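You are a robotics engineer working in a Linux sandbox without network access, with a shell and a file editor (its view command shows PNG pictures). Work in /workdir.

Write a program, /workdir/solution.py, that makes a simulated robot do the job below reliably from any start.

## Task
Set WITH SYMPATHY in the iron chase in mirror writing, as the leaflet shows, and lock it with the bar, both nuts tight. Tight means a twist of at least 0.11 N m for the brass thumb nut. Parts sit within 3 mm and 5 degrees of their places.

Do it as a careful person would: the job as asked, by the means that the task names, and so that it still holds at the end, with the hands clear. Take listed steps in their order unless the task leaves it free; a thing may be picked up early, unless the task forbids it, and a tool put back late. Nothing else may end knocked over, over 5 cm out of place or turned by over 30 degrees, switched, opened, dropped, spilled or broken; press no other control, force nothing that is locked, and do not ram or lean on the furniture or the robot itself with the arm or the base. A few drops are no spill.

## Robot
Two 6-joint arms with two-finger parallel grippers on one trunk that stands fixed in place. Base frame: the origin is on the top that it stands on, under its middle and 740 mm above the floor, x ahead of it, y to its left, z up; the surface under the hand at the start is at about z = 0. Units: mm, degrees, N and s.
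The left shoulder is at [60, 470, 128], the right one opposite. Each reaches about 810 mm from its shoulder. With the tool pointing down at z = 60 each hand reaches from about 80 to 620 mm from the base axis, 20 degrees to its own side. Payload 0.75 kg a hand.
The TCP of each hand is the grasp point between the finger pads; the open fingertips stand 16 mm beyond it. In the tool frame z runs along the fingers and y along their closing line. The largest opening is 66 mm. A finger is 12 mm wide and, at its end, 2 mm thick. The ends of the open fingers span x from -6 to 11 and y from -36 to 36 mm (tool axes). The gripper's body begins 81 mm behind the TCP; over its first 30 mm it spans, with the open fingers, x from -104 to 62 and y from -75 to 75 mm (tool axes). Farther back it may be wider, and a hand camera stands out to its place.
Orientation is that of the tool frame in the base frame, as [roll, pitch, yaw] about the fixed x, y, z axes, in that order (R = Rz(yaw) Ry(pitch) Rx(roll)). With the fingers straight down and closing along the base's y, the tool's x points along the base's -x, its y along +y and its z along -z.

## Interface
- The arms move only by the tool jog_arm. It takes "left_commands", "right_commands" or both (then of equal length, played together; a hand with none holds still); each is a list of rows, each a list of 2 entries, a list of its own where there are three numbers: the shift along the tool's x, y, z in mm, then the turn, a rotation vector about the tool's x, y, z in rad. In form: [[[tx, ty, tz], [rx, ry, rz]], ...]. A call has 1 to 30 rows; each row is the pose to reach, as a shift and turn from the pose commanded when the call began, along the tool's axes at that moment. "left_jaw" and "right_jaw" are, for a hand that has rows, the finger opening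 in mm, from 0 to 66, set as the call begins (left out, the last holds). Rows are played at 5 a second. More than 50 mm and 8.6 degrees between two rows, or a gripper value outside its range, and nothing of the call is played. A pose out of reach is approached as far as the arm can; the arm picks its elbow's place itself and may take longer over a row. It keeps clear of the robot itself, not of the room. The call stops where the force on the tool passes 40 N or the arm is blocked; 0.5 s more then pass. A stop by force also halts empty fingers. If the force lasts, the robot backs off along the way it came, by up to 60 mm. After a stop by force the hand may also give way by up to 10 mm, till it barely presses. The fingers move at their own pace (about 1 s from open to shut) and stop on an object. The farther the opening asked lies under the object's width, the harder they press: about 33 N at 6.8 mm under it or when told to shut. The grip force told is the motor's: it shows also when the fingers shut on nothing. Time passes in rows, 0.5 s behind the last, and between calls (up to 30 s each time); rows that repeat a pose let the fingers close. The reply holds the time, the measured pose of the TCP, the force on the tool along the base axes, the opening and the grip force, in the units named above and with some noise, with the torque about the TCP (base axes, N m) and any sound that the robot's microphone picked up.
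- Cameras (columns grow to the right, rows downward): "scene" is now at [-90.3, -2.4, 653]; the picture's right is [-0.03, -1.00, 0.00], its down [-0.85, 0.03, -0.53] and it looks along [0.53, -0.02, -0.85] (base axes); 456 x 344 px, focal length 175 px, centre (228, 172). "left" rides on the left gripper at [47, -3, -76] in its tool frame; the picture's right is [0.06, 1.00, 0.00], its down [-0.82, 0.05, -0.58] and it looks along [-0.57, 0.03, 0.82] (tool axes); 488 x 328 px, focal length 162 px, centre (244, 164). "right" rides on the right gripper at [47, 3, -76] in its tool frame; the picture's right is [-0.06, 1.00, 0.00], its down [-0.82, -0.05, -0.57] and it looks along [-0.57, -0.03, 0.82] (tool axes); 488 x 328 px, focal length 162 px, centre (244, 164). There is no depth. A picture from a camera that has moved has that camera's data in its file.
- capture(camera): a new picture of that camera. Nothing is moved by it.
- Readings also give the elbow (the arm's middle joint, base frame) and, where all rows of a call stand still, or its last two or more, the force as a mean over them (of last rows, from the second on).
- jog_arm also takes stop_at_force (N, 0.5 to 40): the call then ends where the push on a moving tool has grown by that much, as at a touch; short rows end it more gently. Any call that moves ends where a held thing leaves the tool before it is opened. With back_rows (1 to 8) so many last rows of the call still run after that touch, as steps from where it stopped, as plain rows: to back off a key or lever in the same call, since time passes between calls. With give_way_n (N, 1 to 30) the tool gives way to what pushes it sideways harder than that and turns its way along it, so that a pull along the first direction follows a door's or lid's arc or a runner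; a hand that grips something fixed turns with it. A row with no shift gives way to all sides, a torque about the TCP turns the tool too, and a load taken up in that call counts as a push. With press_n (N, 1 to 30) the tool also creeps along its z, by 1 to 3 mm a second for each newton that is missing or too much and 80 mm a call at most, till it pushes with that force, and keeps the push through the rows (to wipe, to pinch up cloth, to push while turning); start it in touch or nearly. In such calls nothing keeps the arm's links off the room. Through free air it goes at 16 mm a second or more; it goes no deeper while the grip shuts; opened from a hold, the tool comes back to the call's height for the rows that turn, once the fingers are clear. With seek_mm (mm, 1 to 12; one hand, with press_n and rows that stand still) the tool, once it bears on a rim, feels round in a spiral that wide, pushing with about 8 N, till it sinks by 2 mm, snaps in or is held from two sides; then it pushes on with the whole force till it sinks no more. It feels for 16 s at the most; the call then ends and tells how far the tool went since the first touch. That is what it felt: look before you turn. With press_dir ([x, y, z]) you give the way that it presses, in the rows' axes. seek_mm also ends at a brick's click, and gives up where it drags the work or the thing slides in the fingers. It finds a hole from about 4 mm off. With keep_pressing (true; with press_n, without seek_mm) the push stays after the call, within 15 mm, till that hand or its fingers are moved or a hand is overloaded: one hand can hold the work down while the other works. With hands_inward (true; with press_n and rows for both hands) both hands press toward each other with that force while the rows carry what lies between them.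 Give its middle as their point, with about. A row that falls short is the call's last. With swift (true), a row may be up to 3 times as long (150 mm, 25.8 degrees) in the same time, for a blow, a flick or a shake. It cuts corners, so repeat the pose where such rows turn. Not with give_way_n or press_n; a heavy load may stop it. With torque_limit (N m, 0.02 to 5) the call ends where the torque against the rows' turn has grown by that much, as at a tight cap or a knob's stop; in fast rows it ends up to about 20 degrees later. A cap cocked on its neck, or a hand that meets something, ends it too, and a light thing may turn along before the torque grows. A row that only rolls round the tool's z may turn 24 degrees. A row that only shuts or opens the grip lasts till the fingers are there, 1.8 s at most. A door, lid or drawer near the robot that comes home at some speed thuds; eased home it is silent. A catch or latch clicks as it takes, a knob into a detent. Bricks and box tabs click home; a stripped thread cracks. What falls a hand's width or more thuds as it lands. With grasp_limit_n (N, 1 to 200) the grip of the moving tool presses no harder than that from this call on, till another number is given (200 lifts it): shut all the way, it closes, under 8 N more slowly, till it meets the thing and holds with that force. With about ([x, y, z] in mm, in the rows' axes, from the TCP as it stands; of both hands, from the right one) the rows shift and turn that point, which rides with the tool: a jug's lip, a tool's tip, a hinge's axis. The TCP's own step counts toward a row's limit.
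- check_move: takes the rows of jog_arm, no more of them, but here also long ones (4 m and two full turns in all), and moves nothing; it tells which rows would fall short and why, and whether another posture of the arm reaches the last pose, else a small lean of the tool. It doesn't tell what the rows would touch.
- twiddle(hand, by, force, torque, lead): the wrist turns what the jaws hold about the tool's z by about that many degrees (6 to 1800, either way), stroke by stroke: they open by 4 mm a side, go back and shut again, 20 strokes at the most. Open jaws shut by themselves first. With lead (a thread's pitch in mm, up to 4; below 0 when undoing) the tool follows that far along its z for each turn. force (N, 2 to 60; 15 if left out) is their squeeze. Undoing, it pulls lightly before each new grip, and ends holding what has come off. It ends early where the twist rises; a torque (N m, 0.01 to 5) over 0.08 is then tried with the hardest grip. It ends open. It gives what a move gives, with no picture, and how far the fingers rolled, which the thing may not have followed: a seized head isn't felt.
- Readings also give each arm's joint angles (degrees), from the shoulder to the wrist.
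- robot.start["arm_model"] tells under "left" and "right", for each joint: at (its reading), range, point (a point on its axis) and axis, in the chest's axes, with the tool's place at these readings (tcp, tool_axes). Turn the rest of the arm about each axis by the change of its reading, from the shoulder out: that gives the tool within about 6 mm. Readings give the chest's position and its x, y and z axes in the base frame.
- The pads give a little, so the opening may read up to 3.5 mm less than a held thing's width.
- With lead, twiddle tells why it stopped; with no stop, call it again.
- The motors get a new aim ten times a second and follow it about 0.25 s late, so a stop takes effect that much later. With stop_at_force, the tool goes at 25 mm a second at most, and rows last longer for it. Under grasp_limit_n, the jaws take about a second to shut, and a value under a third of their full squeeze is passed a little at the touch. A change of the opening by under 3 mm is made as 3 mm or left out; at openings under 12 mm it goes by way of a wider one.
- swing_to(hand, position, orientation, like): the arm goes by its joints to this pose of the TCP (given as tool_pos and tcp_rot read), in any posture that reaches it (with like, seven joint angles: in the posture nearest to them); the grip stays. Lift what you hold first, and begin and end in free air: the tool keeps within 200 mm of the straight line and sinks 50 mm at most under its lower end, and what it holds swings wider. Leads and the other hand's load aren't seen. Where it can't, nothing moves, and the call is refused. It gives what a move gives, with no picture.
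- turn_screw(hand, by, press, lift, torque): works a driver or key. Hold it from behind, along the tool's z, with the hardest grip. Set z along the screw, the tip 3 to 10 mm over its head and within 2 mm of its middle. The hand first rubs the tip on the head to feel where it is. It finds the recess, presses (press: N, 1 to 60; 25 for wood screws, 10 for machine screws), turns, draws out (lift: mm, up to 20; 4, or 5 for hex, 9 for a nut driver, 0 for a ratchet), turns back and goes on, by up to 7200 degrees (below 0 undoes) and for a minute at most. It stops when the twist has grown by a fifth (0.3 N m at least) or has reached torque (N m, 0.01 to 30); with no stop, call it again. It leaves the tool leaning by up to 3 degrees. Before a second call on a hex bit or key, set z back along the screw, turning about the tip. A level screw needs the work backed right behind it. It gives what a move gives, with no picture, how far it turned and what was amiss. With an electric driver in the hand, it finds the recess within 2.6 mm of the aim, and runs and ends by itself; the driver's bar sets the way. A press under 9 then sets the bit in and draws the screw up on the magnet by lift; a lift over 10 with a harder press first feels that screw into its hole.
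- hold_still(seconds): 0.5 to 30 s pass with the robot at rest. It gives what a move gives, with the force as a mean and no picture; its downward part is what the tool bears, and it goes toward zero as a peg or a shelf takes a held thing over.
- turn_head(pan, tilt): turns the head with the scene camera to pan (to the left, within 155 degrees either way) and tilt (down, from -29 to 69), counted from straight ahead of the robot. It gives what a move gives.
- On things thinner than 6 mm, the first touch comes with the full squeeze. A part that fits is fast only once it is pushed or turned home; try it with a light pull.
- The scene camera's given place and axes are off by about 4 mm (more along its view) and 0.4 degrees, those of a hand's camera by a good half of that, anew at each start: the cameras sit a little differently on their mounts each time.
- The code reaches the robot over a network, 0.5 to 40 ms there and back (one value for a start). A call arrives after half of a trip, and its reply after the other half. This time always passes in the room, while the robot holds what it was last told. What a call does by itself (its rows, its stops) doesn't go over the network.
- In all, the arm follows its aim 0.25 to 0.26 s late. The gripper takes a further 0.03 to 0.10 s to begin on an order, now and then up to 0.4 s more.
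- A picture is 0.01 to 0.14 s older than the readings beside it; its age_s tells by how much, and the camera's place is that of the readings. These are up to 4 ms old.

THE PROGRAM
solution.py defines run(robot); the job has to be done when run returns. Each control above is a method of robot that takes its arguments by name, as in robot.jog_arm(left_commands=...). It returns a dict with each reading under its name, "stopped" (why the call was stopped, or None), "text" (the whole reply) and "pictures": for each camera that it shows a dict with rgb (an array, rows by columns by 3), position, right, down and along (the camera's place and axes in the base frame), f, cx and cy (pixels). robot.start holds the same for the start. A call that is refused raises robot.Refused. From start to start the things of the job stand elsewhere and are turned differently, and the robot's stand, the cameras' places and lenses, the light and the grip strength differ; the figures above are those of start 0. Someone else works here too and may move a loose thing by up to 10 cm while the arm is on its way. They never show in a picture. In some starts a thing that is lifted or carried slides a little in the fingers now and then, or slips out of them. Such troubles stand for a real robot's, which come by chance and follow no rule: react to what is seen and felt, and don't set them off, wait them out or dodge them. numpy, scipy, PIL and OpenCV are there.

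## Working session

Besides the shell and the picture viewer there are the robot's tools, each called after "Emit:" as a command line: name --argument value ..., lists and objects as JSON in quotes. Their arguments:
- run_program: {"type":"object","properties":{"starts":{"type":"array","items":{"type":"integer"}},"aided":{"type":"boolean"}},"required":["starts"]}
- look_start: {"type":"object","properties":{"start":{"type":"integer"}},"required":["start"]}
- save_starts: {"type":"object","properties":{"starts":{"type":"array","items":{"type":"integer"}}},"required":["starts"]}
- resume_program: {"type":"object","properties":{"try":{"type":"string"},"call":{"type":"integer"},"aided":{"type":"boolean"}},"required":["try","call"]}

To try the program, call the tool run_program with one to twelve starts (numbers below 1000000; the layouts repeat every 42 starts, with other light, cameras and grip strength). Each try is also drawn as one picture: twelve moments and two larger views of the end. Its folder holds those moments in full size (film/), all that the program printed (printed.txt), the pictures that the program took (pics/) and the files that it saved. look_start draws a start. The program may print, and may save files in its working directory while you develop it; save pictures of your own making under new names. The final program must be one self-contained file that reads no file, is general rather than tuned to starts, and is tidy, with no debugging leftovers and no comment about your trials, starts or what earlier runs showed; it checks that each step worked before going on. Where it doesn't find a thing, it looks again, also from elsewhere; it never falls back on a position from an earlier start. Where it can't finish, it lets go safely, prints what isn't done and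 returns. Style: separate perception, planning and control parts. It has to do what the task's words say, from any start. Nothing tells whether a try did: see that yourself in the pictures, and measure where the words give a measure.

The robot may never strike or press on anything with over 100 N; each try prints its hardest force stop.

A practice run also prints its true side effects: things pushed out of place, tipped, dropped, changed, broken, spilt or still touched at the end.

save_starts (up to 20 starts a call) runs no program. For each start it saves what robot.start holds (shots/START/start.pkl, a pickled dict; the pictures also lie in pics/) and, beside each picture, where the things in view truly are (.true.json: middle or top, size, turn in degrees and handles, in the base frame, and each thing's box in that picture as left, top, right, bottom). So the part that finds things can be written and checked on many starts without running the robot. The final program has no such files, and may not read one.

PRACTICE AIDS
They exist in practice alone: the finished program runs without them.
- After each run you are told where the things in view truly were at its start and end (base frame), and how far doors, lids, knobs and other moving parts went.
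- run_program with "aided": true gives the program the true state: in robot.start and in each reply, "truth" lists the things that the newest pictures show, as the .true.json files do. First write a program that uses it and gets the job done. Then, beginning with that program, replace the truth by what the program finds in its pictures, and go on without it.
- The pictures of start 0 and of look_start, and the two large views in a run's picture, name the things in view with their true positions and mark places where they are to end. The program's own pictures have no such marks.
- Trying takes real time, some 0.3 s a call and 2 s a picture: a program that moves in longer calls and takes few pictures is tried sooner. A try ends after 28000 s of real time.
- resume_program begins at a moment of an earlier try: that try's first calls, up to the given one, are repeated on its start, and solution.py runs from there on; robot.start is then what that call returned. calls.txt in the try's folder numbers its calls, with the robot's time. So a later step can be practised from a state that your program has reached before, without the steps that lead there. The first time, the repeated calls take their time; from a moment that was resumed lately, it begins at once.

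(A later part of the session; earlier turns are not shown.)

```bash
cd /workdir; cat src/70*; cat src/50*; cat dev/build.sh; ls dev
```

```text
# ======================================================================================================
# Control
# ======================================================================================================

LEVERS = np.array([25.0, 25.0, 55.0])
DIP = 3 * DEG


class Trouble(Exception):
    """A step didn't go as planned."""


class Arm:
    """Moves one arm to true poses, allowing for its calibration and its joints' sag and friction."""

    def __init__(self, robot, name, base):
        self.robot, self.name = robot, name
        start, picture = robot.start, robot.start['pictures'][name]
        self.chain = Chain(start['arm_model'][name], start['chest position'])
        self.joints, self.opening = self.chain.solve(self.chain.start), start[name + '_opening']
        self.calibration = Calibration(self.chain, base, inverse(self.chain.start) @ reported_pose(picture),
                                       (picture['f'], picture['cx'], picture['cy']), self.joints)
        self.aim = self.joints.copy()
        self.bias = np.zeros(6)
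        self.anchor = np.eye(4)
        self.reply = start
        self.in_step = self.parked = False
        self.load = self.held = None

    def tool_at(self, joints):
        return self.anchor @ self.calibration.tool(joints)

    def tool(self):
        return self.tool_at(self.joints)

    def solve(self, tool):
        return self.calibration.joints(inverse(self.anchor) @ tool)

    def _read(self, reply):
        rotation = Rotation.from_euler('xyz', reply[self.name + '_tcp_rot'], degrees=True).as_matrix()
        joints = self.chain.solve(pose(rotation, reply[self.name + '_tool_pos']))
        self.joints = self.joints if np.isnan(joints).any() else joints
        self.opening, self.reply = reply[self.name + '_opening'], reply

    def _lag(self, joints, direction):
        """Where the joints come to rest, counted from their aim, after moving in these directions."""
        load = np.sin(joints[1])
        sag = np.array([0, 0.6 + 0.65 * load, 0.52, 0, -0.04, 0])
        friction = np.array([0.13, 0.44 + 0.47 * load, 0.38, 0.13, 0.19, 0.18])
        return (sag - direction * friction) * DEG + self.bias

    def resume_aim(self):
        """After a stop the commanded pose isn't known; this sets it anew where the arm stands."""
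        aim = self.joints - self._lag(self.joints, 0)
        frame = self.chain.forward(aim)
        angles = Rotation.from_matrix(frame[:3, :3]).as_euler('xyz', degrees=True)
        try:
            self._read(self.robot.swing_to(hand=self.name, position=frame[:3, 3].tolist(), orientation=angles.tolist(),
                                           like=self.reply[self.name + '_joint angles']))
            self.aim, self.in_step = aim, True
        except self.robot.Refused:
            pass

    def _rows(self, aims):
        """The rows for these aims; their turns run on past half a circle."""
        origin, rows, last = inverse(self.chain.forward(self.aim)), [], np.zeros(3)
        for aim in aims:
            step = origin @ self.chain.forward(aim)
            vector = turn_vector(step[:3, :3])
            last = min(vector, vector - 2 * np.pi * unit(vector), key=lambda choice: np.linalg.norm(choice - last))
            rows.append([step[:3, 3].tolist(), last.tolist()])
        return {self.name + '_commands': rows}

    def permits(self, path):
        """Asks the robot whether the hand stays well clear of its own arm on a path that folds that arm."""
        path = np.array(path)
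        if (path[:, 2] + 0.35 * path[:, 4]).max() < 138 * DEG:
            return True
        some = path[np.unique(np.linspace(0, len(path) - 1, 29).round().astype(int))] + np.array([0, 0, 1.2, 0, 0, 0]) * DEG
        try:
            return "the robot's body" not in self.robot.check_move(**self._rows(some))['text']
        except self.robot.Refused:
            return True

    def play(self, aims, **options):
        """Plays a list of joint aims as rows."""
        for first in range(0, len(aims), 30):
            batch = aims[first:first + 30]
            try:
                self._read(self.robot.jog_arm(**self._rows(batch), **options))
            except self.robot.Refused as refusal:
                raise Trouble(f'a move of the {self.name} arm was refused: {refusal}')
            self.aim = batch[-1]
            if self.reply['stopped'] or 'out of reach' in self.reply['text']:
                self.aim, self.in_step = self.joints, False
                raise Trouble(f"the {self.name} arm was stopped: {self.reply['stopped'] or 'out of reach'}")

    def follow(self, path, step=70.0, free=True, rest=0, **options):
        """Goes through the postures of a path, at most step mm a row, starting and ending gently."""
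        if self.chain.slack(np.array(path)).min() < -6 * DEG:
            raise Trouble(f'the {self.name} arm cannot reach that far')
        corners = [self.joints] + list(path)
        dense = np.vstack([np.linspace(a, b, 10, endpoint=False) for a, b in zip(corners, corners[1:])] + [corners[-1]])
        frames = [self.chain.forward(joints) for joints in dense]
        gaps = np.array([difference(b, a) for a, b in zip(frames, frames[1:])])
        lengths = np.maximum(np.linalg.norm(gaps[:, :3], axis=1), 230 * np.linalg.norm(gaps[:, 3:], axis=1))
        along = np.r_[0, np.cumsum(lengths + 1e-6)]
        count = int(np.ceil(along[-1] / step + 0.8))
        speeds = np.minimum(1, np.minimum(np.arange(1, count + 1) * 0.6, np.arange(count, 0, -1) * 0.4))
        marks = np.cumsum(speeds) / speeds.sum() * along[-1]
        postures = np.array([np.interp(marks, along, column) for column in dense.T]).T
        direction, aims = np.zeros(6), []
        for before, after in zip([self.joints] + list(postures), postures):
            direction = np.clip(direction + (after - before) / (0.08 * DEG), -1, 1)
            aims.append(after - self._lag(after, direction))
        self.play(aims + aims[-1:] * rest, swift=step > 22, **options)
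        if free:
            moved = np.abs(direction) > 0.9
            self.bias += 0.3 * moved * np.clip(self.joints - postures[-1], -0.5 * DEG, 0.5 * DEG)

    def line(self, target):
        """The postures along the straight way from the tool's pose to a target."""
        start = self.tool()
        gap = difference(target, start)
        count = 1 + int(max(np.linalg.norm(gap[:3]) / 15, np.linalg.norm(gap[3:]) / (8 * DEG)))
        return [self.solve(nudged(start, gap * i / count)) for i in range(1, count + 1)]

    def reach(self, target, step=20.0, **options):
        self.follow(self.line(target), step, **options)

    def creep(self, target, step=5.0):
        """A slow straight move that may end in touch with something."""
        self.reach(target, step, free=False, stop_at_force=22)

    def miss(self, target, give=0.0, joints=None):
        """How far the tool is from a pose; heights within give count as right."""
        gap = difference(target, self.tool_at(self.joints if joints is None else joints))
        return max(np.hypot(np.linalg.norm(gap[:2]), max(abs(gap[2]) - give, 0)), np.linalg.norm(gap[3:] * LEVERS))

    def _correction(self, target, tolerance, give):
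        """A posture near enough to a pose, if it can be by moving the wrist alone, whose joints are the finest."""
        tool, weights = self.tool(), np.r_[1, 1, 1 / (1 + give / tolerance), LEVERS]
        slopes = np.array([difference(self.tool_at(self.joints + step), tool) * weights for step in np.eye(6) * 1e-4]) / 1e-4
        for coarse in ([], [0], [2], [1], [0, 2], [0, 1], [0, 1, 2]):
            goal, used = self.joints.copy(), coarse + [3, 4, 5]
            goal[used] += np.linalg.lstsq(slopes[used].T, difference(target, tool) * weights, rcond=None)[0]
            if self.miss(target, 0.8 * give, goal) < 0.7 * tolerance:
                break
        return goal

    def settle(self, target, tolerance, give=0.5, tries=6):
        """Closes in on a near pose: joints that are well off are made to slip, the others to creep."""
        for _ in range(tries):
            if self.miss(target, give) < tolerance:
                break
            goal = self._correction(target, tolerance, give)
            push = np.clip((goal - self.joints) / (0.1 * DEG), -1, 1)
            kick, rest = goal - self._lag(goal, push), goal - self._lag(goal, 0)
            before = self.joints  #dev
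            self.play([(self.aim + kick) / 2, kick, kick, (kick + rest) / 2, rest, rest])
            self.bias += 0.3 * (np.abs(push) == 1) * np.clip(self.joints - goal, -0.3 * DEG, 0.3 * DEG)
            rep(self, f'      settle {(goal - before) / DEG} {(self.joints - before) / DEG}', target)  #dev
        return self.miss(target, give)

    def set_jaw(self, width):
        """Moves the fingers while the joints are aimed so that they neither press nor slip."""
        if not self.in_step:
            self.resume_aim()
        rest = self.joints - self._lag(self.joints, 0)
        self.play([(self.aim + rest) / 2, rest])
        self.play([rest] * 2, **{self.name + '_jaw': float(np.clip(width, 0, 66))})

    def roll_range(self):
        """How far the wrist can roll each way where it stands."""
        ends = []
        for limit in (-165 * DEG, 165 * DEG):
            paths = [np.linspace(self.joints, np.r_[self.joints[:5], angle], 20)
                     for angle in np.linspace(limit, self.joints[5], 10)]
            ends.append(next(filter(self.permits, paths), paths[-1])[-1, 5])
        return ends

    def twist(self):
        """The torque on the wrist's roll in N m, from how far that joint trails its aim, less its friction."""
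        return 0.145 * ((self.aim[5] - self.joints[5]) / DEG - 0.4)

    def look(self):
        """Takes a hand picture; where the mat places it, that also corrects the tool's pose nearby."""
        picture = self.robot.capture(camera=self.name)['pictures'][self.name]
        view = self.calibration.locate(picture, self.opening, self.load is None)
        self.joints = view.joints
        self.anchor = view.frame @ inverse(self.calibration.tool(view.joints) @ self.calibration.mount)
        if self.load:
            self.load.frame = self.tool() @ self.held
        self.robot.note('view', hand=self.name, frame=view.frame, lens=view.lens, located=view.located, kind=KIND[0], mount=self.calibration.mount, opening=self.opening)  #dev
        return view


# ======================================================================================================
# Planning
# ======================================================================================================

class Chain:
    """An arm's nominal kinematics: waist, shoulder, elbow, forearm roll, wrist pitch and wrist roll."""

    WAIST_ROOM = np.array([-76.5, 65]) * DEG

    def __init__(self, model, chest):
        points = np.array(model['point']) + chest
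        tool = pose(np.array(model['tool_axes']).T, np.array(model['tcp']) + chest)
        self.shoulder = points[1]
        self.lengths = np.linalg.norm(np.diff([points[1], points[3], points[5], tool[:3, 3]], axis=0), axis=1)
        self.start = pose(Rotation.from_matrix(tool[:3, :3]).as_matrix(), tool[:3, 3])
        self.limits = np.delete(model['range'], 2, axis=0).T * DEG
        self.limits[:, 1:3] += (self.solve(self.start) - np.delete(model['at'], 2) * DEG)[1:3]
        self.limits[:, 0] = np.sort(np.sign(self.shoulder[1]) * self.WAIST_ROOM)

    def links(self, joints):
        """The tool's pose, and each joint's axis and pivot."""
        waist = rz(joints[0])
        upper = waist @ ry(joints[1])
        fore = upper @ ry(joints[2])
        wrist = fore @ rz(joints[3]) @ ry(joints[4])
        elbow = self.shoulder + self.lengths[0] * upper[:, 2]
        centre = elbow + self.lengths[1] * fore[:, 2]
        return (pose(wrist @ rz(joints[5]), centre + self.lengths[2] * wrist[:, 2]),
                np.array([UP, waist[:, 1], waist[:, 1], fore[:, 2], wrist[:, 1], wrist[:, 2]]),
                np.array([self.shoulder, self.shoulder, elbow, centre, centre, centre]))

    def forward(self, joints):
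        return self.links(joints)[0]

    def solve(self, tools):
        """The postures for one or many tool poses; not a number where a pose is out of reach."""
        upper, fore, hand = self.lengths
        x, y, z = np.moveaxis(tools[..., :3, 3] - hand * tools[..., :3, 2] - self.shoulder, -1, 0)
        bend = (x * x + y * y + z * z - upper ** 2 - fore ** 2) / (2 * upper * fore)
        waist, elbow = np.arctan2(y, x), np.arccos(np.where(np.abs(bend) > 1, np.nan, bend))
        shoulder = np.arctan2(np.hypot(x, y), z) - np.arctan2(fore * np.sin(elbow), upper + fore * bend)
        first, second, third = np.moveaxis(tools[..., :3, :3], -2, 0)
        for_waist, for_pitch = waist[..., None], (shoulder + elbow)[..., None]
        ahead = np.cos(for_waist) * first + np.sin(for_waist) * second
        aside = np.cos(for_waist) * second - np.sin(for_waist) * first
        under = np.cos(for_pitch) * ahead - np.sin(for_pitch) * third
        along = np.sin(for_pitch) * ahead + np.cos(for_pitch) * third
        return np.stack([waist, shoulder, elbow, np.arctan2(aside[..., 2], under[..., 2]),
                         np.arccos(np.clip(along[..., 2], -1, 1)), np.arctan2(along[..., 1], -along[..., 0])], -1)

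    def slack(self, joints):
        """How far postures are from the joints' limits, a stretched elbow and a straight wrist."""
        low = np.maximum(self.limits[0], np.array([-120, -180, 12, -100, 12, -180]) * DEG)
        high = np.minimum(self.limits[1], np.array([120, 180, 180, 100, 180, 180]) * DEG)
        return np.nan_to_num(np.minimum(joints - low, high - joints).min(-1), nan=-np.pi)
#!/bin/bash
# build.sh [extra python line] : dev build; build.sh final : tidy build
cd /workdir
cat src/*.py dev/devhead.py > dev/sol.py
if [ "$1" = final ]; then cat src/*.py | grep -v '#dev$' > solution.py
elif [ -f "$1" ]; then cat dev/sol.py "$1" > solution.py
else (cat dev/sol.py; echo "$1") > solution.py; fi
python3 -c "import ast;ast.parse(open('solution.py').read())"; python3 -m pyflakes solution.py 2>/dev/null | head
__pycache__
base.py
build.sh
crop.py
data.py
devhead.py
e_disc.py
e_loc.py
ed.py
efit.py
end.py
grid.py
lg.sh
ov.sh
plot.py
replay.py
sol.py
state.py
x_bar0.py
x_close.py
x_drop.py
x_fine.py
x_hold.py
x_nut0.py
x_probe.py
x_push.py
x_survey.py
xlib.py
```

```bash
cd /workdir; cat src/10* src/20*
```

```text
"""Sets WITH SYMPATHY in the iron chase in mirror writing and locks it with the bar and both nuts.

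All places are in the mat's frame: origin on the table under the mat's middle, x away from the robot,
z up; lengths in mm, angles in rad. The file has four parts: shapes, perception, planning and control.
"""
import collections
import contextlib
import copy
import functools
import itertools

import cv2
import numpy as np
from scipy import ndimage
from scipy.spatial.transform import Rotation

DEG = np.pi / 180
UP = np.array([0.0, 0.0, 1.0])


# ======================================================================================================
# Shapes
# ======================================================================================================

def rx(a):
    c, s = np.cos(a), np.sin(a)
    return np.array([[1, 0, 0], [0, c, -s], [0, s, c]])


def ry(a):
    c, s = np.cos(a), np.sin(a)
    return np.array([[c, 0, s], [0, 1, 0], [-s, 0, c]])


def rz(a):
    c, s = np.cos(a), np.sin(a)
    return np.array([[c, -s, 0], [s, c, 0], [0, 0, 1]])


def turn(vector):
    return cv2.Rodrigues(np.array(vector, float))[0]


def turn_vector(rotation):
    return Rotation.from_matrix(rotation).as_rotvec()


def pose(rotation=None, position=(0, 0, 0)):
    result = np.eye(4)
    if rotation is not None:
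        result[:3, :3] = rotation
    result[:3, 3] = position
    return result


def shift(x=0.0, y=0.0, z=0.0):
    return pose(position=(x, y, z))


def inverse(frame):
    return pose(frame[:3, :3].T, -frame[:3, :3].T @ frame[:3, 3])


def apply(frame, points):
    return np.asarray(points) @ frame[:3, :3].T + frame[:3, 3]


def nudged(frame, step):
    """The frame shifted by step[:3] and turned about its own origin by step[3:6], in outer axes."""
    return pose(turn(step[3:6]) @ frame[:3, :3], frame[:3, 3] + step[:3])


def difference(frame, other):
    """The step that nudges other into frame."""
    return np.r_[frame[:3, 3] - other[:3, 3], turn_vector(frame[:3, :3] @ other[:3, :3].T)]


def heading(frame):
    return np.arctan2(frame[1, 0], frame[0, 0])


def lean(frame):
    return np.arccos(np.clip(frame[2, 2], -1, 1))


def unit(vectors):
    return vectors / np.maximum(np.linalg.norm(vectors, axis=-1, keepdims=True), 1e-9)


def lattice(*axes):
    return np.stack(np.meshgrid(*axes, indexing='ij'), -1).reshape(-1, len(axes))


def tool_down(yaw, tilt=0.0):
    """Tool axes with the fingers down and the camera looking along yaw; tilt leans the tips that way."""
    return rz(yaw) @ ry(np.pi - tilt)


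MAT_HALF = np.array([139.0, 399.0])
MAT_TOP = 11.0
GRID_PITCH = 20.0

HIDDEN, MAT, PLAIN, STEEL, WOOD, BRASS = range(6)
ANY_TINT, REDDER, YELLOWER, DARKER = np.array([[0, 0, 0], [1, -1, 0], [0.5, 0.5, -1], [-0.3, -0.3, -0.3]])

# Sizes are those of the outlines in a picture; the rounded edges make the wood a little larger than that.
BLOCK_DEPTH, BLOCK_HEIGHT, GLYPH_HEIGHT, ROUNDING = 29.8, 23.0, 2.4, 0.25
BLOCK_WIDTHS = {'butterfly': 44.4, 'W': 28.9, 'I': 11.7, 'T': 18.9, 'H': 21.9,
                'S': 17.9, 'Y': 20.85, 'M': 27.0, 'P': 19.5, 'A': 22.85}
ROWS = (['butterfly', *'WITH', 'butterfly'], [*'SYMPATHY'])

# The mirrored glyphs as x, y pairs, clockwise, holes counter-clockwise; of a symmetric one the right half.
GLYPHS = {
    'butterfly': ['1.8 5.1 7.5 8.5 12.7 9.9 17.4 10.1 19.7 8.4 18.7 5.7 13.7 1.7 10.4 -2.7 9 -6.9 3 -9.4'],
    'W': ['2.1 12.2 5.7 -3.5 8.9 12.2 12.6 12.2 7.8 -12.2 3.5 -12.2 0.1 4'],
    'I': ['2.7 12.3 2.7 -12.3'],
    'T': ['8 12.5 8 8.4 2 8.4 2 -12.3'],
    'H': ['4.9 2.6 4.9 12.3 9.4 12.3 9.4 -12.3 4.9 -12.3 4.9 -1.8'],
    'Y': ['0.1 2.6 4.4 12.3 8.8 12.3 2 -2.2 2 -12.3'],
    'M': ['0.1 -5 5.6 12.2 11.7 12.2 11.7 -12.1 7.7 -12.1 7.7 5 1.7 -12.1'],
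    'A': ['2.3 12.3 9.9 -12.3 5.6 -12.3 3.9 -6.4', '2.6 -2.1 0.1 6.5'],
    'S': ['-0.5 12.2 3.6 11.4 5.8 8.8 6.4 4.5 4.9 0.7 -2.2 -2.9 -3.6 -5.4 -2.4 -8 0.2 -8.6 2.2 -7.9 3.3 -5.5 7.1 -5.5 '
          '5.4 -10.3 1.3 -12.4 -4 -11.7 -6.7 -8.9 -7.6 -5 -6.1 -0.6 1.3 3.2 2.8 5.5 1.9 7.9 -1.5 8.4 -3.2 5.9 -6.8 5.9 '
          '-4.9 10.7'],
    'P': ['7.9 12.3 7.9 -12.3 3.8 -12.3 3.8 -3.2 -1.5 -3.2 -4.8 -2.3 -7.1 0.5 -7.9 4.6 -7.1 8.7 -4.8 11.5 -1.5 12.3',
          '3.8 8.2 -1.3 8.2 -3.2 6.8 -3.7 4.6 -3.2 2.3 -1.3 0.9 3.8 0.9'],
}

# The chase's x axis points to its closed wall; heights count from its middle.
CHASE_HALF = np.array([65.2, 99.1, 9.3])
CHASE_BACK, CHASE_SIDE, CHASE_FLOOR = 52.6, 86.4, -3.0
STUD_X, STUD_Y, STUD_TOP, THREAD = -47.5, 55.0, 20.7, 5.7
STRIP_HALF = np.array([6.75, 85.25, 6.4])
BAR_HALF = np.array([11.0, 85.5, 7.5])
NUT_HALF = np.array([12.8, 12.8, 10.5])


def rectangle(x, y):
    return np.array([[x, y], [x, -y], [-x, -y], [-x, y]])


def circle(radius, sides, centre=(0, 0)):
    angles = np.arange(sides) * 2 * np.pi / sides
    return np.c_[np.sin(angles), np.cos(angles)] * radius / np.cos(np.pi / sides) ** 0.5 + centre


def edge(start, end, first, second, outward, tint, least=0.02):
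    """Samples of an edge that shows where both normals face the eye, with more of the tint on its inner side."""
    length = np.linalg.norm(end - start)
    count = int(np.ceil(length / (2.5 + length / 40))) if length > 1 else 0
    places = (np.arange(count)[:, None] + 0.5) / max(count, 1)
    places = 0.5 + (places - 0.5) * max(1 - 1.5 / (length + 1e-9), 0)
    rest = np.r_[(end - start) / max(count, 1), first, second, outward, tint, least]
    return np.c_[start + (end - start) * places, np.tile(rest, (count, 1))]


def sides_of(polygon):
    corners = np.c_[polygon, np.zeros(len(polygon))]
    ends = np.roll(corners, -1, axis=0)
    normals = unit(np.cross(UP, ends - corners))
    return zip(corners, ends, normals, np.roll(normals, 1, axis=0))


def prism(polygon, low, high, tint, crease=ANY_TINT):
    """The outline and the creases of an upright prism."""
    edges = []
    for start, end, side, before in sides_of(polygon):
        meetings = [(start + high * UP, end + high * UP, UP, side), (start + low * UP, end + low * UP, -UP, side),
                    (start + low * UP, start + high * UP, before, side)]
        for a, b, first, second in meetings:
            edges += [edge(a, b, first, -second, second, tint, 0), edge(a, b, -first, second, first, tint, 0)]
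            if first @ second < 0.5:
                edges.append(edge(a, b, first, second, second, crease, 0.15))
    return edges


def relief(polygon, low, high, tint, up=UP):
    """The outline of a figure that stands out of a face, or lies in it."""
    return [edge(start + height * UP, end + height * UP, up, sign * side, side, tint, 0)
            for start, end, side, _ in sides_of(polygon) for height, sign in ((low, 1), (high, -1))]


class Shape:
    """A part's size, colour class, tone within that class (0 is dark), edges and solid boxes (centre and half size)."""

    def __init__(self, name, half, colour, tone, edges, boxes=None):
        self.name, self.half, self.colour, self.tone = name, np.array(half, float), colour, tone
        self.boxes = np.array([(np.zeros(3), half)] if boxes is None else boxes, float)
        self.corners = lattice(*[(-1, 1)] * 3) * self.half
        self.edges = np.vstack(edges)


def block_shape(name):
    half = np.array([BLOCK_WIDTHS[name], BLOCK_DEPTH, BLOCK_HEIGHT]) / 2
    shoulder = half[2] - GLYPH_HEIGHT
    outlines = [np.array(text.split(), float).reshape(-1, 2) for text in GLYPHS[name]]
    outlines = [np.vstack([line, line[::-1] * (-1, 1)]) if line[:, 0].min() > 0 else line for line in outlines]
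    edges = prism(rectangle(*half[:2]), -half[2], shoulder, YELLOWER)
    edges += [part for line in outlines for part in relief(line, shoulder, half[2], -YELLOWER)]
    shape = Shape(name, half, WOOD, 0.95, edges, [(-GLYPH_HEIGHT / 2 * UP, half - GLYPH_HEIGHT / 2 * UP)])
    canvas = np.zeros((32 * 8, 48 * 8), np.float32)
    cv2.fillPoly(canvas, [np.round((line + (24, 16)) * 8 - 0.5).astype(np.int32) for line in outlines], 1)
    shape.ink = cv2.resize(cv2.GaussianBlur(canvas, (0, 0), 10), (48, 32), interpolation=cv2.INTER_AREA).T.ravel()
    return shape


def chase_shape():
    x, y, z = CHASE_HALF
    rim = np.array([[x, y], [x, -y], [-x, -y], [-x, -CHASE_SIDE], [CHASE_BACK, -CHASE_SIDE],
                    [CHASE_BACK, CHASE_SIDE], [-x, CHASE_SIDE], [-x, y]])
    edges = []
    for index, (start, end, side, _) in enumerate(sides_of(rim)):
        outer = index not in (3, 4, 5)
        edges += [edge(start + z * UP, end + z * UP, UP, -side, side, REDDER if outer else ANY_TINT),
                  edge(start + z * UP, end + z * UP, UP, side, side, ANY_TINT, 0.15)]
        foot = -z * UP if outer else CHASE_FLOOR * UP
        edges.append(edge(start + foot, end + foot, UP, side, side, ANY_TINT, 0.15))
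    lip = np.array([[-x, -CHASE_SIDE, CHASE_FLOOR], [-x, CHASE_SIDE, CHASE_FLOOR]])
    edges.append(edge(*lip, UP, UP, np.array([-1, 0, 0]), ANY_TINT))
    wall = (y - CHASE_SIDE) / 2
    boxes = [((0, 0, (CHASE_FLOOR - z) / 2), (x, y, (CHASE_FLOOR + z) / 2)), ((x - wall, 0, 0), (wall, y, z))]
    for sign in (-1, 1):
        boxes += [((0, sign * (y - wall), 0), (x, wall, z)), ((STUD_X, sign * STUD_Y, STUD_TOP - 12), (3, 3, 12))]
    return Shape('chase', CHASE_HALF, STEEL, 0, edges, boxes)


def bar_shape():
    edges = prism(rectangle(*BAR_HALF[:2]), -BAR_HALF[2], BAR_HALF[2], ANY_TINT)
    for sign, face in itertools.product((-1, 1), (-1, 1)):
        edges += relief(circle(3.3, 10, (0, sign * STUD_Y)), face * BAR_HALF[2], face * BAR_HALF[2], DARKER, face * UP)
    return Shape('bar', BAR_HALF, STEEL, 1, edges)


def nut_shape():
    radius, _, top = NUT_HALF
    edges = prism(circle(radius, 24), top - 12, top, YELLOWER, YELLOWER) + prism(circle(7, 16), -top, top - 12, ANY_TINT)
    for face in (-1, 1):
        edges += relief(circle(3, 10), face * top, face * top, DARKER, face * UP)
    head = [((0, 0, top - 6), (x * radius, y * radius, 6)) for x, y in ((1, 0.4), (0.75, 0.75), (0.4, 1))]
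    return Shape('nut', NUT_HALF, BRASS, 1, edges, head + [((0, 0, 0), (5, 5, top))])


BLOCKS = {name: block_shape(name) for name in BLOCK_WIDTHS}
STRIP = Shape('strip', STRIP_HALF, WOOD, 0.38, prism(rectangle(*STRIP_HALF[:2]), -STRIP_HALF[2], STRIP_HALF[2], REDDER))
CHASE, BAR, NUT = chase_shape(), bar_shape(), nut_shape()

# A finger's outline as the hand camera sees it, in tool axes; y counts from the half opening.
TIP = np.array([3.8, 0.0, 16.1])
FINGER = np.array([[-17.1, 4.5, -28.9], [-1.25, 0.1, 16.1], [8.85, 0.1, 16.1], [8.85, 2.1, 15], [14.5, 14.55, -13],
                   [29, 16, -47.5], [29, 90, -47.5], [-9, 90, -90], [-40, 10, -90]])


def fingers_shape(opening):
    edges = []
    for side in (-1, 1):
        outline = (FINGER + (0, opening / 2, 0)) * (1, side, 1)
        for index, outward in ((0, (0, -side, 0)), (1, (0, -side, 0)), (3, (1, 0, 1))):
            edges.append(edge(*outline[index:index + 2], -UP, -UP, np.array(outward), DARKER))
    return Shape('fingers', np.zeros(3), HIDDEN, 0, edges)


class Part:
    """A thing of the job and its pose."""

    def __init__(self, shape, frame):
        self.shape, self.frame = shape, frame
        self.match = self.gain = self.support = 0.0
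        self.views, self.information = [], None
        self.flat = self.set = self.sure = False
        self.studies = 0

    @property
    def centre(self):
        return self.frame[:3, 3]

    @property
    def corners(self):
        return apply(self.frame, self.shape.corners)

    def solids(self):
        return [(self.frame @ shift(*centre), half) for centre, half in self.shape.boxes]


def box_points(low, high, spacing, radius):
    """Points on a box's surface, each with the room that it needs."""
    points = lattice(*[np.linspace(a, b, int(np.ceil((b - a) / spacing)) + 1) for a, b in zip(low, high)])
    points = points[(np.isclose(points, low) | np.isclose(points, high)).any(1)]
    return np.c_[points, np.full(len(points), radius)]


@functools.lru_cache
def hand_points(opening):
    """The fingers at an opening, and the rail, camera, bracket and wrist behind them, in tool axes."""
    half = opening / 2
    finger = [box_points((-1.25 - 0.36 * back, half + 0.1 * back, TIP[2] - back),
                         (8.85 + 0.3 * back, half + 2 + 0.45 * back, TIP[2] - back + 1e-3), 4 + back / 4, back / 25)
              for back in (0, 3, 6, 10, 15, 20, 26, 33, 41, 50, 62)]
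    finger = np.vstack(finger + [box_points((-28, half + 8, -81), (29, half + 40, -47), 20, 4)])
    body = [((-25, -77, -110), (25, 77, -81)), ((25, -25, -100), (65, 25, -76)),
            ((-110, -30, -150), (-55, 30, -102)), ((-40, -50, -220), (40, 50, -110))]
    return np.vstack([finger, finger * (1, -1, 1, 1)] + [box_points(low, high, 22, 6) for low, high in body])


def load_points(shape, held):
    points = box_points(-shape.half, shape.half, 12, 0)
    return np.c_[apply(held, points[:, :3]), points[:, 3]]


def clearance(tool, points, solids):
    """The least room between points that ride on the tool and the table or one of the solids."""
    places = apply(tool, points[:, :3])
    least, low, high = (places[:, 2] - points[:, 3]).min(), places.min(0) - 20, places.max(0) + 20
    for frame, half in solids:
        extent = np.abs(frame[:3, :3]) @ half
        if (frame[:3, 3] + extent > low).all() and (frame[:3, 3] - extent < high).all():
            beyond = np.abs((places - frame[:3, 3]) @ frame[:3, :3]) - half
            least = min(least, (np.linalg.norm(np.maximum(beyond, 0), axis=1) - points[:, 3]).min())
    return least


MAT_SOLID = (shift(z=MAT_TOP / 2), np.r_[MAT_HALF + 1, MAT_TOP / 2])
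LEAFLET_SOLID = (shift(160, -40) @ pose(ry(14 * DEG)) @ shift(60, 0, 130), np.array([60, 240, 150]))
Slot = collections.namedtuple('Slot', 'shape frame spare')


def lay_out():
    """The parts' places in the chase in the leaflet's order, with the room left beside each."""
    slots, x, depth, width = [], CHASE_BACK, BLOCK_DEPTH + ROUNDING, 2 * (STRIP_HALF[0] + ROUNDING)
    for row in ROWS:
        y = -CHASE_SIDE
        for shape in map(BLOCKS.get, row):
            y += 2 * shape.half[0] + ROUNDING / 2
            middle = x - depth / 2, y - shape.half[0], CHASE_FLOOR + shape.half[2]
            slots.append(Slot(shape, pose(rz(-np.pi / 2), middle), CHASE_SIDE - y))
        x -= depth + width
        slots.append(Slot(STRIP, shift(x + width / 2, 0, CHASE_FLOOR + STRIP_HALF[2]), x - STUD_X - 3))
    slots.append(Slot(BAR, shift(STUD_X, 0, CHASE_FLOOR + BAR_HALF[2]), 0))
    nut_height = CHASE_FLOOR + 2 * BAR_HALF[2] + NUT_HALF[2]
    return slots + [Slot(NUT, shift(STUD_X, y, nut_height), 0) for y in (-STUD_Y, STUD_Y)]


def symmetries(shape):
    step = 30 if shape is NUT else 180 if shape in (STRIP, BAR, BLOCKS['I']) else 360
    return [pose(rz(yaw * DEG)) for yaw in range(0, 360, step)]


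def settled(shape, frame):
    """Of the poses in which a part looks the same, the one that has a face or its top most nearly level."""
    if shape in (STRIP, BAR):
        return min((frame @ pose(ry(angle * DEG)) for angle in range(0, 360, 90 if shape is STRIP else 180)), key=lean)
    if shape is NUT and abs(frame[2, 2]) < 0.9:
        return frame @ pose(rz(np.arctan2(frame[2, 1], frame[2, 0])))
    return frame


def within(part, chase):
    return (np.abs(apply(inverse(chase.frame), part.centre))[:2] < CHASE_HALF[:2]).all()


SLOTS = lay_out()
NEEDED = collections.Counter([CHASE] + [slot.shape for slot in SLOTS])
```

```bash
cd /workdir; cat dev/lg.sh; cat dev/ov.sh; cat dev/x_drop.py; cat dev/state.py; cat dev/replay.py; cat dev/crop.py; cat dev/devhead.py
```

```text
#!/bin/bash
# lg.sh run start [extra-exclude] : filtered log
F='seed|  view |^    [A-Za-z]+\(|settle|^bench|chase True|held m'
[ -n "$3" ] && F="$F|$3"
grep -v -E "$F" /workdir/runs/$(printf %03d $1)_start$2/dev.txt | cut -c1-${W:-170}
#!/bin/bash
# ov.sh run : per-start overview
for d in /workdir/runs/$(printf %03d $1)_start*; do
awk -v s=${d##*start} '/^move/{m++; if($0!~/direct/)r++} /^HOME/{h=$2; t=$(NF-2); c=$NF} /^TROUBLE/{sub(/^TROUBLE /,""); T[substr($0,1,48)]++} /^search/{S=S" "$2} /^study/{st++} /^mend/{M=M" "substr($0,6)} /  close/{cl++} /  peck/{p++} END{printf "%s L%d home=%s t=%d cpu=%d moves=%d relays=%d studies=%d close=%d pecks=%d mend%s search[%s]",s,s%42,h,t,c,m,r,st,cl,p,M,S; for(k in T) printf " | %dx %s",T[k],k; print ""}' $d/dev.txt; done

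_take, _rng, _done = Setter.take, None, set()
def take(self, move):
    global _rng
    _take(self, move)
    _rng = _rng or np.random.default_rng(int(os.getcwd().split('start')[-1]))
    i, arm = self.filled.index(None), move.pick.arm
    if move.rest is not None or i in _done: return
    _done.add(i)
    if _rng.random() > {STRIP: .4, BAR: .6, NUT: .5}.get(move.part.shape, .1 if i < 4 else .25): return
    target = inverse(self.bench.chase.frame) @ move.target
    for k in range(6):
        step = _rng.uniform(-1, 1, 6) * (7, 7, 3, 0, 0, .1) + (0, 0, 46, 0, 0, 0)
        if _rng.random() < .55: step += np.r_[_rng.uniform(-1, 1, 2) * (45, 75) - target[:2, 3], 0, 0, 0, _rng.uniform(-.7, .7)]
        goal = self.bench.chase.frame @ nudged(target, step) @ inverse(arm.held)
        if self.planner.strain(arm, goal) < 8: break
    else: return
    self.scout.travel(arm, goal)
    say('INJECT', i, move.part.shape.name, step * DD, 't', arm.reply['clock'])
    arm.set_jaw(60)
    raise Trouble('injected drop')
Setter.take = take
# state(run,start,t=None): Scout+Setter of the current code in the state that a run had at its last fill() before clock t
import sys,os,pickle,importlib.util; sys.path.insert(0,'/workdir/dev')
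from replay import *
def snap(st):
    sc=st.scout
    return dict(clock=max(a.reply['clock'] for a in sc.arms), base=sc.planner.base,
      parts=[dict(name=p.shape.name,frame=p.frame.copy(),match=p.match,flat=p.flat,set=p.set,sure=p.sure,studies=p.studies) for p in sc.bench.parts],
      filled=[sc.bench.parts.index(p) if p in sc.bench.parts else None for p in st.filled],
      arms=[dict(values=a.calibration.values.copy(),joints=a.joints.copy(),aim=a.aim.copy(),anchor=a.anchor.copy(),parked=a.parked) for a in sc.arms],
      failures=[(a.name,f) for a,f in sc.planner.failures])
def states(run,start):
    d=rundir(run,start); S=[k['state'] for n,k,r in load(d,False) if n=='note:state']
    if S: return S
    f=f'/workdir/tmp/st_{run}_{start}.pkl'
    if not os.path.exists(f):
        sp=importlib.util.spec_from_file_location('old',d+'/solution.py'); m=importlib.util.module_from_spec(sp); sp.loader.exec_module(m)
        m.Logged=lambda r:r; fill=m.Setter.fill
        def f2(s,i): S.append(snap(s)); return fill(s,i)
        m.Setter.fill=f2
        try: m.run(Replay(d))
        except Exception as e: print('replay end',repr(e))
        pickle.dump(S,open(f,'wb'))
    return pickle.load(open(f,'rb'))
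class Fake:
    class Refused(Exception): pass
    def __init__(s,start): s.start=start; s.checks=0
    def check_move(s,**k): s.checks+=1; return {'text':'ok'}
    def note(s,*a,**k): pass
SH={s.name:s for s in [*sol.BLOCKS.values(),sol.STRIP,sol.BAR,sol.NUT,sol.CHASE]}
def state(run,start,t=1e9,k=None):
    S=states(run,start); s=S[k] if k is not None else [x for x in S if x['clock']<=t][-1]
    sc=sol.Scout(Fake(load(rundir(run,start))[0][2]))
    for q in s['parts']:
        p=sol.Part(SH[q['name']],q['frame']); p.__dict__.update({a:b for a,b in q.items() if a not in('name','frame')}); sc.bench.parts.append(p)
    for a,q in zip(sc.arms,s['arms']):
        a.calibration.values=q['values']; a.calibration._unpack(); a.joints,a.aim,a.anchor,a.parked=q['joints'],q['aim'],q['anchor'],q['parked']
    sc.planner.failures=[(sc.arms[n=='right'],f) for n,f in s['failures']]
    st=sol.Setter(sc); st.filled=[None if i is None else sc.bench.parts[i] for i in s['filled']]
    return sc,st
import sys,glob; sys.path.insert(0,'/workdir/dev')
from data import *
import sol
class End(Exception): pass
class Replay:
    class Refused(Exception): pass
    def __init__(s,d,stop=None):
        s.L=[e for e in load(d) if not e[0].startswith('note')]; s.start=s.L[0][2]; s.i=1; s.stop=stop
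    def note(s,*a,**k): pass
    def __getattr__(s,name):
        def f(**k):
            if name=='check_move' and (s.i>=len(s.L) or not s.L[s.i][0].endswith('check_move')): return {'text':'ok'}
            while name!='check_move' and s.i<len(s.L) and s.L[s.i][0].endswith('check_move'): s.i+=1
            if s.i>=len(s.L) or (s.stop and s.i>=s.stop): raise End()
            n,_,r=s.L[s.i]; s.i+=1
            if n=='refused:'+name: raise s.Refused(r)
            if n!=name: raise End(f'diverged at {s.i}: {n} vs {name}')
            return r
        return f
def rundir(n,st=None): return sorted(glob.glob(f'/workdir/runs/{int(n):03d}_start{"*" if st is None else st}'))[0]
def views(d):
    L=load(d); V=[]; i=0
    for n,k,r in L:
        if not n.startswith('note'): i+=1
        if isinstance(r,dict) and 'clock' in r: clock=r['clock']
        if n=='capture': last=r['pictures'].get(k['camera'])
        if n=='note:view':
            v=View(last['rgb'],k['frame'],k['lens']); v.__dict__.update({a:b for a,b in k.items() if a not in('frame','lens')}); v.call=i-1; v.clock=clock; V.append(v)
    cast={h:np.median([c for c in (v.colour_cast() for v in V if v.hand==h) if c is not None] or [np.ones(3)],0) for h in ('left','right')}
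    for v in V: v.classify(cast[v.hand],v.mount,v.opening)
    return V
def pic(v,parts=(),s=2,labels=False,solids=[]):
    im=cv2.resize(PAL[v.labels] if labels else np.uint8(255*(v.rgb/255.)**.75),None,fx=s,fy=s,interpolation=cv2.INTER_CUBIC)
    for p in parts:
        for q in np.int32((v.project(apply(p.frame,visible_edges(v,p.shape.edges,p.frame,solids+(p.solids() if len(p.shape.boxes)>1 else []))[:,:3]))*s-.5)*8): cv2.circle(im,tuple(map(int,q)),8,(255,0,0),-1,cv2.LINE_AA,3)
    return im[::-1,::-1]
if __name__=='__main__':
    # replay.py run start t0 t1 [out] : pictures between two clock times
    V=[v for v in views(rundir(sys.argv[1],sys.argv[2])) if float(sys.argv[3])<=v.clock<=float(sys.argv[4])]
    print([(v.clock,v.kind,v.call) for v in V]); s=float(sys.argv[5]) if len(sys.argv)>5 else 1
    montage([pic(v,s=s) for v in V[:6]],2 if s>1 or len(V)<5 else 3,'/workdir/tmp/o.png')
# crop.py run start t0 t1 [size] : central crops of pictures between two clock times, several runs separated by '/'
import sys; sys.path.insert(0,'/workdir/dev')
from replay import *
ims=[]
for a in ' '.join(sys.argv[1:]).split('/'):
    a=a.split()
    V=[v for v in views(rundir(a[0],a[1])) if float(a[2])<=v.clock<=float(a[3])]
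    print([(v.clock,v.kind,v.call) for v in V])
    for v in V:
        im=pic(v,s=3); ims.append(im[3*70:3*250,3*124:3*364])
montage(ims[:6],2 if len(ims)<5 else 3,'/workdir/tmp/o.png')


import sys, time, pickle, os
sys.path.insert(0, '/workdir/dev')
from base import Logged
np.set_printoptions(precision=2, suppress=True, linewidth=200)
cv2.setNumThreads(1)
_log = open('dev.txt' if '/runs/' in os.getcwd() else os.environ.get('DEVLOG', '/dev/null'), 'w', buffering=1)
KIND, STOP, START, DD = ["survey"], [99], [0], np.array([1, 1, 1, 57.3, 57.3, 57.3])
def say(*a): print(*a, file=_log)
def desc(p): return f"{p.shape.name}({p.centre[0]:.1f},{p.centre[1]:.1f},{p.centre[2]:.1f}) y{heading(p.frame)/DEG:.0f} t{lean(p.frame)/DEG:.0f} m{p.match:.2f} g{p.gain:.0f} v{len(p.views)}{'F' * p.flat}{'?' * (not p.sure)}"
def rep(a, label, T):
    r = a.reply; t = a.tool()
    say(label, 't', r['clock'], (difference(t, T) * DD).round(1), 'F', r[a.name + '_wrist_force'], 'o', r[a.name + '_opening'], r[a.name + '_grasp_force'])
def snap(st):
    sc=st.scout
    return dict(clock=max(a.reply['clock'] for a in sc.arms), base=sc.planner.base,
      parts=[dict(name=p.shape.name,frame=p.frame.copy(),match=p.match,flat=p.flat,set=p.set,sure=p.sure,studies=p.studies) for p in sc.bench.parts],
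      filled=[sc.bench.parts.index(p) if p in sc.bench.parts else None for p in st.filled],
      arms=[dict(values=a.calibration.values.copy(),joints=a.joints.copy(),aim=a.aim.copy(),anchor=a.anchor.copy(),parked=a.parked) for a in sc.arms],
      failures=[(a.name,f) for a,f in sc.planner.failures])
```

```bash
cd /workdir; grep -n "move 9\|rest M\|held\|study\|->\|read " runs/031_start136/dev.txt | awk -F: '$1>0' | grep -n "" | sed -n 1,400p | grep -A60 -m1 "move 9" | cut -c1-190
```

```text
23:278:move 9 M(54.7,136.0,22.5) y21 t0 m0.75 g211 v7F left cost 0.8 open 44 tilt 0 roll 0 direct
24:280:    read True M(54.7,136.1,22.5) y21 t0 m0.76 g265 v8F
25:296:study M(-91.4,-17.1,28.8) y-103 t180 m0.87 g67 v3F?
26:297:   -> M(-91.3,-17.2,28.8) y-103 t180 m0.83 g163 v6F? M(-91.3,-17.2,28.8) y77 t180 m0.83 g163 v6F?
27:320:move 9 M(-91.3,-17.2,28.8) y77 t180 m0.83 g163 v6F? right cost 6.8 open 44 tilt 30 roll 0 [ -92.   -300.     27.62]
28:326:    held m0.71 n38 0 [ 0.63  0.12  0.28  0.07  0.72 -0.01] 28.9
29:328:    rest M(-87.3,-302.2,26.0) y153 t75 m0.78 g19 v1? [ 4.67 -2.24  1.55  6.67 12.96 -0.12]
30:329:    read False M(-85.1,-303.5,26.1) y-28 t105 m0.83 g28 v1?
31:345:move 9 M(-85.1,-303.5,26.1) y-28 t105 m0.83 g28 v1? right cost 7.7 open 44 tilt 45 roll 0 [ -69.   -325.     26.42]
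32:353:    held m0.90 n54 4 [-2.61  0.05  4.27  0.03 -0.24  0.04] 28.9
33:355:    rest M(-67.2,-328.5,24.6) y-68 t5 m0.48 g11 v1? [ 1.83 -3.48  2.06  4.16  2.92 -7.79]
34:359:study M(-67.2,-328.5,24.6) y-68 t5 m0.48 g11 v1?
35:360:   -> M(-67.1,-328.2,22.5) y-68 t180 m0.87 g129 v4F? M(-67.1,-328.2,22.5) y-68 t180 m0.87 g129 v4F?
36:361:move 9 M(-67.1,-328.2,22.5) y-68 t180 m0.87 g129 v4F? right cost 6.5 open 44 tilt 40 roll 0 [ -69.   -300.     26.29]
37:365:    held m0.80 n34 0 [-0.21  0.12  0.1   0.07  0.38 -0.04] 28.9
38:367:    rest M(-69.0,-300.9,26.4) y144 t74 m0.85 g23 v1? [ 0.03 -0.93  1.88  9.49 12.97  0.31]
39:368:    read False M(-66.4,-302.1,27.1) y139 t106 m0.66 g24 v1?
40:369:move 9 M(-66.4,-302.1,27.1) y139 t106 m0.66 g24 v1? right cost 7.9 open 44 tilt 46 roll 0 [ -46.   -325.     26.42]
41:374:    held m0.91 n53 4 [-3.13  0.02  5.42 -0.01  0.02  0.13] 28.9
42:376:    rest M(-45.1,-326.6,24.6) y109 t0 m0.45 g7 v1? [  0.88  -1.61   2.11   0.02   0.2  -10.6 ]
43:380:study M(-45.1,-326.6,24.6) y109 t0 m0.45 g7 v1?
44:381:   -> M(-44.8,-326.9,22.5) y-71 t180 m0.90 g138 v4F? M(-44.8,-326.9,22.5) y-71 t180 m0.90 g138 v4F?
45:382:move 9 M(-44.8,-326.9,22.5) y-71 t180 m0.90 g138 v4F? right cost 6.2 open 44 tilt 40 roll 0 [ -69.   -300.     26.29]
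46:387:    held m0.75 n35 0 [-0.18  0.1   0.24  0.05  0.74  0.1 ] 28.9
47:389:    rest M(-68.4,-301.2,26.8) y148 t74 m0.85 g23 v1? [ 0.65 -1.2   2.32  8.42 13.52 -0.35]
48:390:    read False M(-65.7,-302.3,27.8) y140 t106 m0.75 g32 v1?
49:406:move 9 M(-65.7,-302.3,27.8) y140 t106 m0.75 g32 v1? right cost 7.9 open 44 tilt 46 roll 0 [ -46.   -325.     26.42]
50:411:    held m0.70 n23 9 [-3.53  0.01 -0.75  0.   26.48  0.02] 28.9
51:413:    rest M(-47.4,-320.0,23.7) y118 t7 m0.44 g6 v1? [-1.41  4.98  1.21  6.47  3.56 -1.6 ]
52:417:study M(-47.4,-320.0,23.7) y118 t7 m0.44 g6 v1?
53:418:   -> M(-46.9,-320.5,22.5) y118 t180 m0.91 g148 v4F? M(-46.9,-320.5,22.5) y118 t180 m0.91 g147 v4F?
54:419:move 9 M(-46.9,-320.5,22.5) y118 t180 m0.91 g148 v4F? right cost 5.8 open 44 tilt 40 roll 0 [ -69.   -300.     26.29]
55:423:    held m0.80 n34 0 [ 0.39  0.1   0.04  0.07  0.17 -0.07] 28.9
56:425:    rest M(-68.4,-300.2,26.8) y151 t74 m0.85 g23 v1? [ 0.55 -0.21  2.32  7.84 14.1  -0.13]
57:426:    read False M(-66.0,-301.6,27.7) y149 t106 m0.77 g34 v1?
58:427:move 9 M(-66.0,-301.6,27.7) y149 t106 m0.77 g34 v1? right cost 7.9 open 44 tilt 46 roll 0 [ -46.   -325.     26.42]
59:432:    held m0.93 n52 4 [-3.67  0.02  4.65  0.02 -0.7   0.  ] 28.9
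60:434:    rest M(-44.4,-326.7,24.8) y119 t0 m0.45 g7 v1? [ 1.64 -1.74  2.27  0.19 -0.25 -1.02]
61:438:study M(-44.4,-326.7,24.8) y119 t0 m0.45 g7 v1?
62:439:   -> M(-44.2,-326.8,22.5) y119 t180 m0.88 g132 v4F? M(-44.2,-326.8,22.5) y-61 t180 m0.88 g132 v4F?
63:440:move 9 M(-44.2,-326.8,22.5) y-61 t180 m0.88 g132 v4F? right cost 6.4 open 44 tilt 40 roll 0 [ -69.   -300.     26.29]
64:445:    held m0.87 n35 0 [-0.18  0.16  0.17  0.05  0.45  0.23] 28.9
65:447:    rest M(-69.0,-301.3,26.3) y144 t75 m0.82 g21 v1? [ 0.   -1.34  1.8   9.21 12.41  0.34]
66:448:    read False M(-66.4,-302.3,27.0) y-44 t105 m0.64 g22 v1?
67:449:move 9 M(-66.4,-302.3,27.0) y-44 t105 m0.64 g22 v1? right cost 7.9 open 44 tilt 46 roll 0 [ -46.   -325.     26.42]
68:455:    held m0.92 n52 4 [-2.74  0.02  3.85  0.02 -0.5  -0.05] 28.9
69:457:    rest M(-47.0,-326.9,24.8) y-59 t0 m0.46 g9 v1? [-0.96 -1.91  2.35 -0.17  0.26  0.8 ]
70:461:study M(-47.0,-326.9,24.8) y-59 t0 m0.46 g9 v1?
71:462:   -> M(-46.8,-326.8,22.5) y-60 t180 m0.91 g139 v4F? M(-46.8,-326.8,22.5) y120 t180 m0.91 g139 v4F?
72:463:move 9 M(-46.8,-326.8,22.5) y120 t180 m0.91 g139 v4F? right cost 5.8 open 44 tilt 40 roll 0 [ -69.   -300.     26.29]
73:469:    held m0.87 n32 0 [-0.33  0.01  0.05  0.04 -0.53 -0.15] 28.9
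74:471:    rest M(-66.4,-302.9,24.5) y127 t90 m0.88 g30 v1F? [ 2.56 -2.89 -0.    0.    0.    0.45]
75:472:    read True M(-66.4,-302.9,24.5) y130 t90 m0.88 g30 v1F?
76:473:move 9 M(-66.4,-302.9,24.5) y127 t90 m0.88 g30 v1F? right cost 7.0 open 44 tilt 40 roll 0 [ -46.   -325.     24.67]
77:478:    held m0.74 n96 0 [-0.04  0.11  0.34 -0.03 -0.08  0.21] 28.9
78:480:    rest M(-45.4,-326.5,22.5) y119 t0 m0.80 g47 v1F? [ 0.59 -1.47  0.   -0.    0.   -0.73]
79:481:    read True M(-45.4,-326.5,22.5) y119 t0 m0.81 g49 v1F
80:497:move 9 M(-45.4,-326.5,22.5) y119 t0 m0.80 g47 v1F right cost 0.7 open 44 tilt 0 roll 0 direct
81:499:    read True M(-45.5,-326.5,22.5) y119 t0 m0.81 g97 v2F
82:502:    held m0.61 n102 0 [0.48 0.11 0.42 0.01 1.11 0.13] 28.9
83:509:    rest M(-48.7,-33.0,28.8) y-90 t0 m0.71 g39 v1F [-0.72  0.94 -0.   -0.   -0.   -0.31]
```

```bash
cd /workdir; sed -n '322,345p;361,378p' runs/031_start136/dev.txt | cut -c1-170
```

```text
      settle [ 0.    0.    0.    0.21 -0.7  -0.21] [-0.02  0.01 -0.12  0.6  -0.53 -0.33] t 475.5 [-0.4  0.4  0.   0.4  0.  -0.1] F [-0.4, -0.3, 0.5] o 44.1 0.1
    at t 477.3 [-0.5 -0.9 -0.3  0.1  0.1 -0.2] F [-1.6, -3.3, 1.1] o 44.1 0.1
      settle [ 0.    0.    0.    0.02 -0.32 -0.32] [-0.   -0.   -0.08  0.11 -0.11 -0.08] t 479.1 [-0.3 -0.1  0.4  0.2  0.1 -0.2] F [0.3, 0.6, 0.0] o 44.1 0.1
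    shut t 481.3 [-0.2  0.1  0.6  0.2  0.1 -0.2] F [1.0, 0.2, 0.8] o 28.9 30.2
    held m0.71 n38 0 [ 0.63  0.12  0.28  0.07  0.72 -0.01] 28.9
    down t 489.3 [ 1.2  0.3 -0.3  0.1 -0.4  0.1] F [1.4, -0.2, 0.9] o 28.9 30.0
    rest M(-87.3,-302.2,26.0) y153 t75 m0.78 g19 v1? [ 4.67 -2.24  1.55  6.67 12.96 -0.12]
    read False M(-85.1,-303.5,26.1) y-28 t105 m0.83 g28 v1?
  view right [-63.64   7.98  85.65] True 27 [ 0.44  0.08  0.1  -0.07 -0.    0.01]
  view left [-30.73  39.43 121.  ] True 43 [ 0.06  0.53 -0.07  0.13  0.09 -0.24]
  view left [-33.24 -20.35  89.53] True 44 [-0.21 -0.01 -0.3   0.04 -0.03  0.05]
    chase True 0 62 63 63 m0.86 [-41.86   0.25] 0.06
    chase True 0 52 54 48 m0.88 [-41.88   0.23] 0.06
    chase True 0 46 49 50 m0.81 [-41.86   0.15] 0.07
    home 0 butterfly(-5.0,-63.7,28.8) y-90 t0 m0.80 g70 v3F? l0.87 [-0.85  0.16 -0.  ] [-0.71  0.25  0.  ]
    home 1 W(-4.9,-27.1,28.8) y-91 t0 m0.72 g56 v3F? l1.15 [-0.82 -0.16 -0.  ] [-0.5   0.17  0.  ]
    home 2 I(-4.9,-6.0,28.8) y88 t0 m0.63 g25 v3F? l1.19 [-0.82  0.16 -0.  ] [-0.44  1.11  0.  ]
    home 3 T(-4.9,8.8,28.8) y-90 t0 m0.75 g43 v3F? l1.13 [-0.61  0.03 -0.  ] [-0.59  0.07  0.  ]
    home 4 H(-4.9,29.3,28.8) y-90 t0 m0.68 g70 v3F? l1.17 [-0.63  0.04 -0.  ] [-0.57  0.11  0.  ]
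    home 5 butterfly(-5.0,62.7,28.8) y-90 t0 m0.86 g111 v3F? l0.97 [-0.74  0.07  0.  ] [-0.64  0.14  0.  ]
    home 7 S(-49.0,-77.7,28.8) y-90 t0 m0.64 g55 v3F? l1.32 [-0.82 -0.59 -0.  ] [-0.74 -0.44  0.  ]
    home 8 Y(-49.0,-57.6,28.8) y-90 t0 m0.79 g94 v3F? l1.16 [-0.71  0.1  -0.  ] [-0.69  0.13 -0.  ]
mend []
move 9 M(-85.1,-303.5,26.1) y-28 t105 m0.83 g28 v1? right cost 7.7 open 44 tilt 45 roll 0 [ -69.   -325.     26.42]
move 9 M(-67.1,-328.2,22.5) y-68 t180 m0.87 g129 v4F? right cost 6.5 open 44 tilt 40 roll 0 [ -69.   -300.     26.29]
    pick 0.21821486611547297 M(-67.2,-328.1,22.5) y-68 t180 m0.83 g27 v0?
    at t 546.6 [-0.1  0.7  0.   0.2 -0.1 -0.1] F [-0.1, 0.9, 1.7] o 44.1 0.1
    shut t 548.9 [-0.2  0.5  0.1  0.2 -0.1 -0.1] F [0.2, -0.6, -0.6] o 28.9 29.8
    held m0.80 n34 0 [-0.21  0.12  0.1   0.07  0.38 -0.04] 28.9
    down t 556.5 [-0.1 -1.   0.6 -0.2 -0.3  0.1] F [0.5, 1.3, 1.5] o 28.9 30.1
    rest M(-69.0,-300.9,26.4) y144 t74 m0.85 g23 v1? [ 0.03 -0.93  1.88  9.49 12.97  0.31]
    read False M(-66.4,-302.1,27.1) y139 t106 m0.66 g24 v1?
move 9 M(-66.4,-302.1,27.1) y139 t106 m0.66 g24 v1? right cost 7.9 open 44 tilt 46 roll 0 [ -46.   -325.     26.42]
    pick 3.650156785520023 M(-68.0,-301.2,27.1) y142 t112 m0.70 g28 v0?
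    at t 565.9 [ 0.8 -0.7 -0.3  0.1 -0.2 -0.1] F [1.0, -0.2, 3.1] o 44.1 0.1
      settle [ 0.    0.    0.    0.24  0.31 -0.14] [ 0.04  0.01  0.01  0.28  0.2  -0.31] t 567.6 [ 0.2  0.2  0.5  0.5 -0.1  0. ] F [1.0, 0.4, -0.8] o 44.1 0.1
    shut t 569.7 [ 0.3 -0.   0.5  0.4 -0.  -0.1] F [-1.1, -0.7, -0.5] o 28.9 29.8
    held m0.91 n53 4 [-3.13  0.02  5.42 -0.01  0.02  0.13] 28.9
    down t 578.4 [-0.7  0.2 -0.4 -0.1  0.3  0.2] F [1.0, 0.1, 1.9] o 28.9 29.8
    rest M(-45.1,-326.6,24.6) y109 t0 m0.45 g7 v1? [  0.88  -1.61   2.11   0.02   0.2  -10.6 ]
  view right [ -50.95 -357.91   79.81] True 37 [ 0.25  0.85 -0.15  0.13  0.18  0.01]
  view right [  21.71 -308.8    78.61] True 38 [ 0.13  0.22 -0.24 -0.02 -0.03  0.1 ]
```

```bash
cd /workdir; python3 dev/crop.py 31 136 550 582
```

```text
[(554.0, 'held', 452), (561.4, 'rest', 459), (562.9, 'pick', 462), (575.7, 'held', 472)]
```

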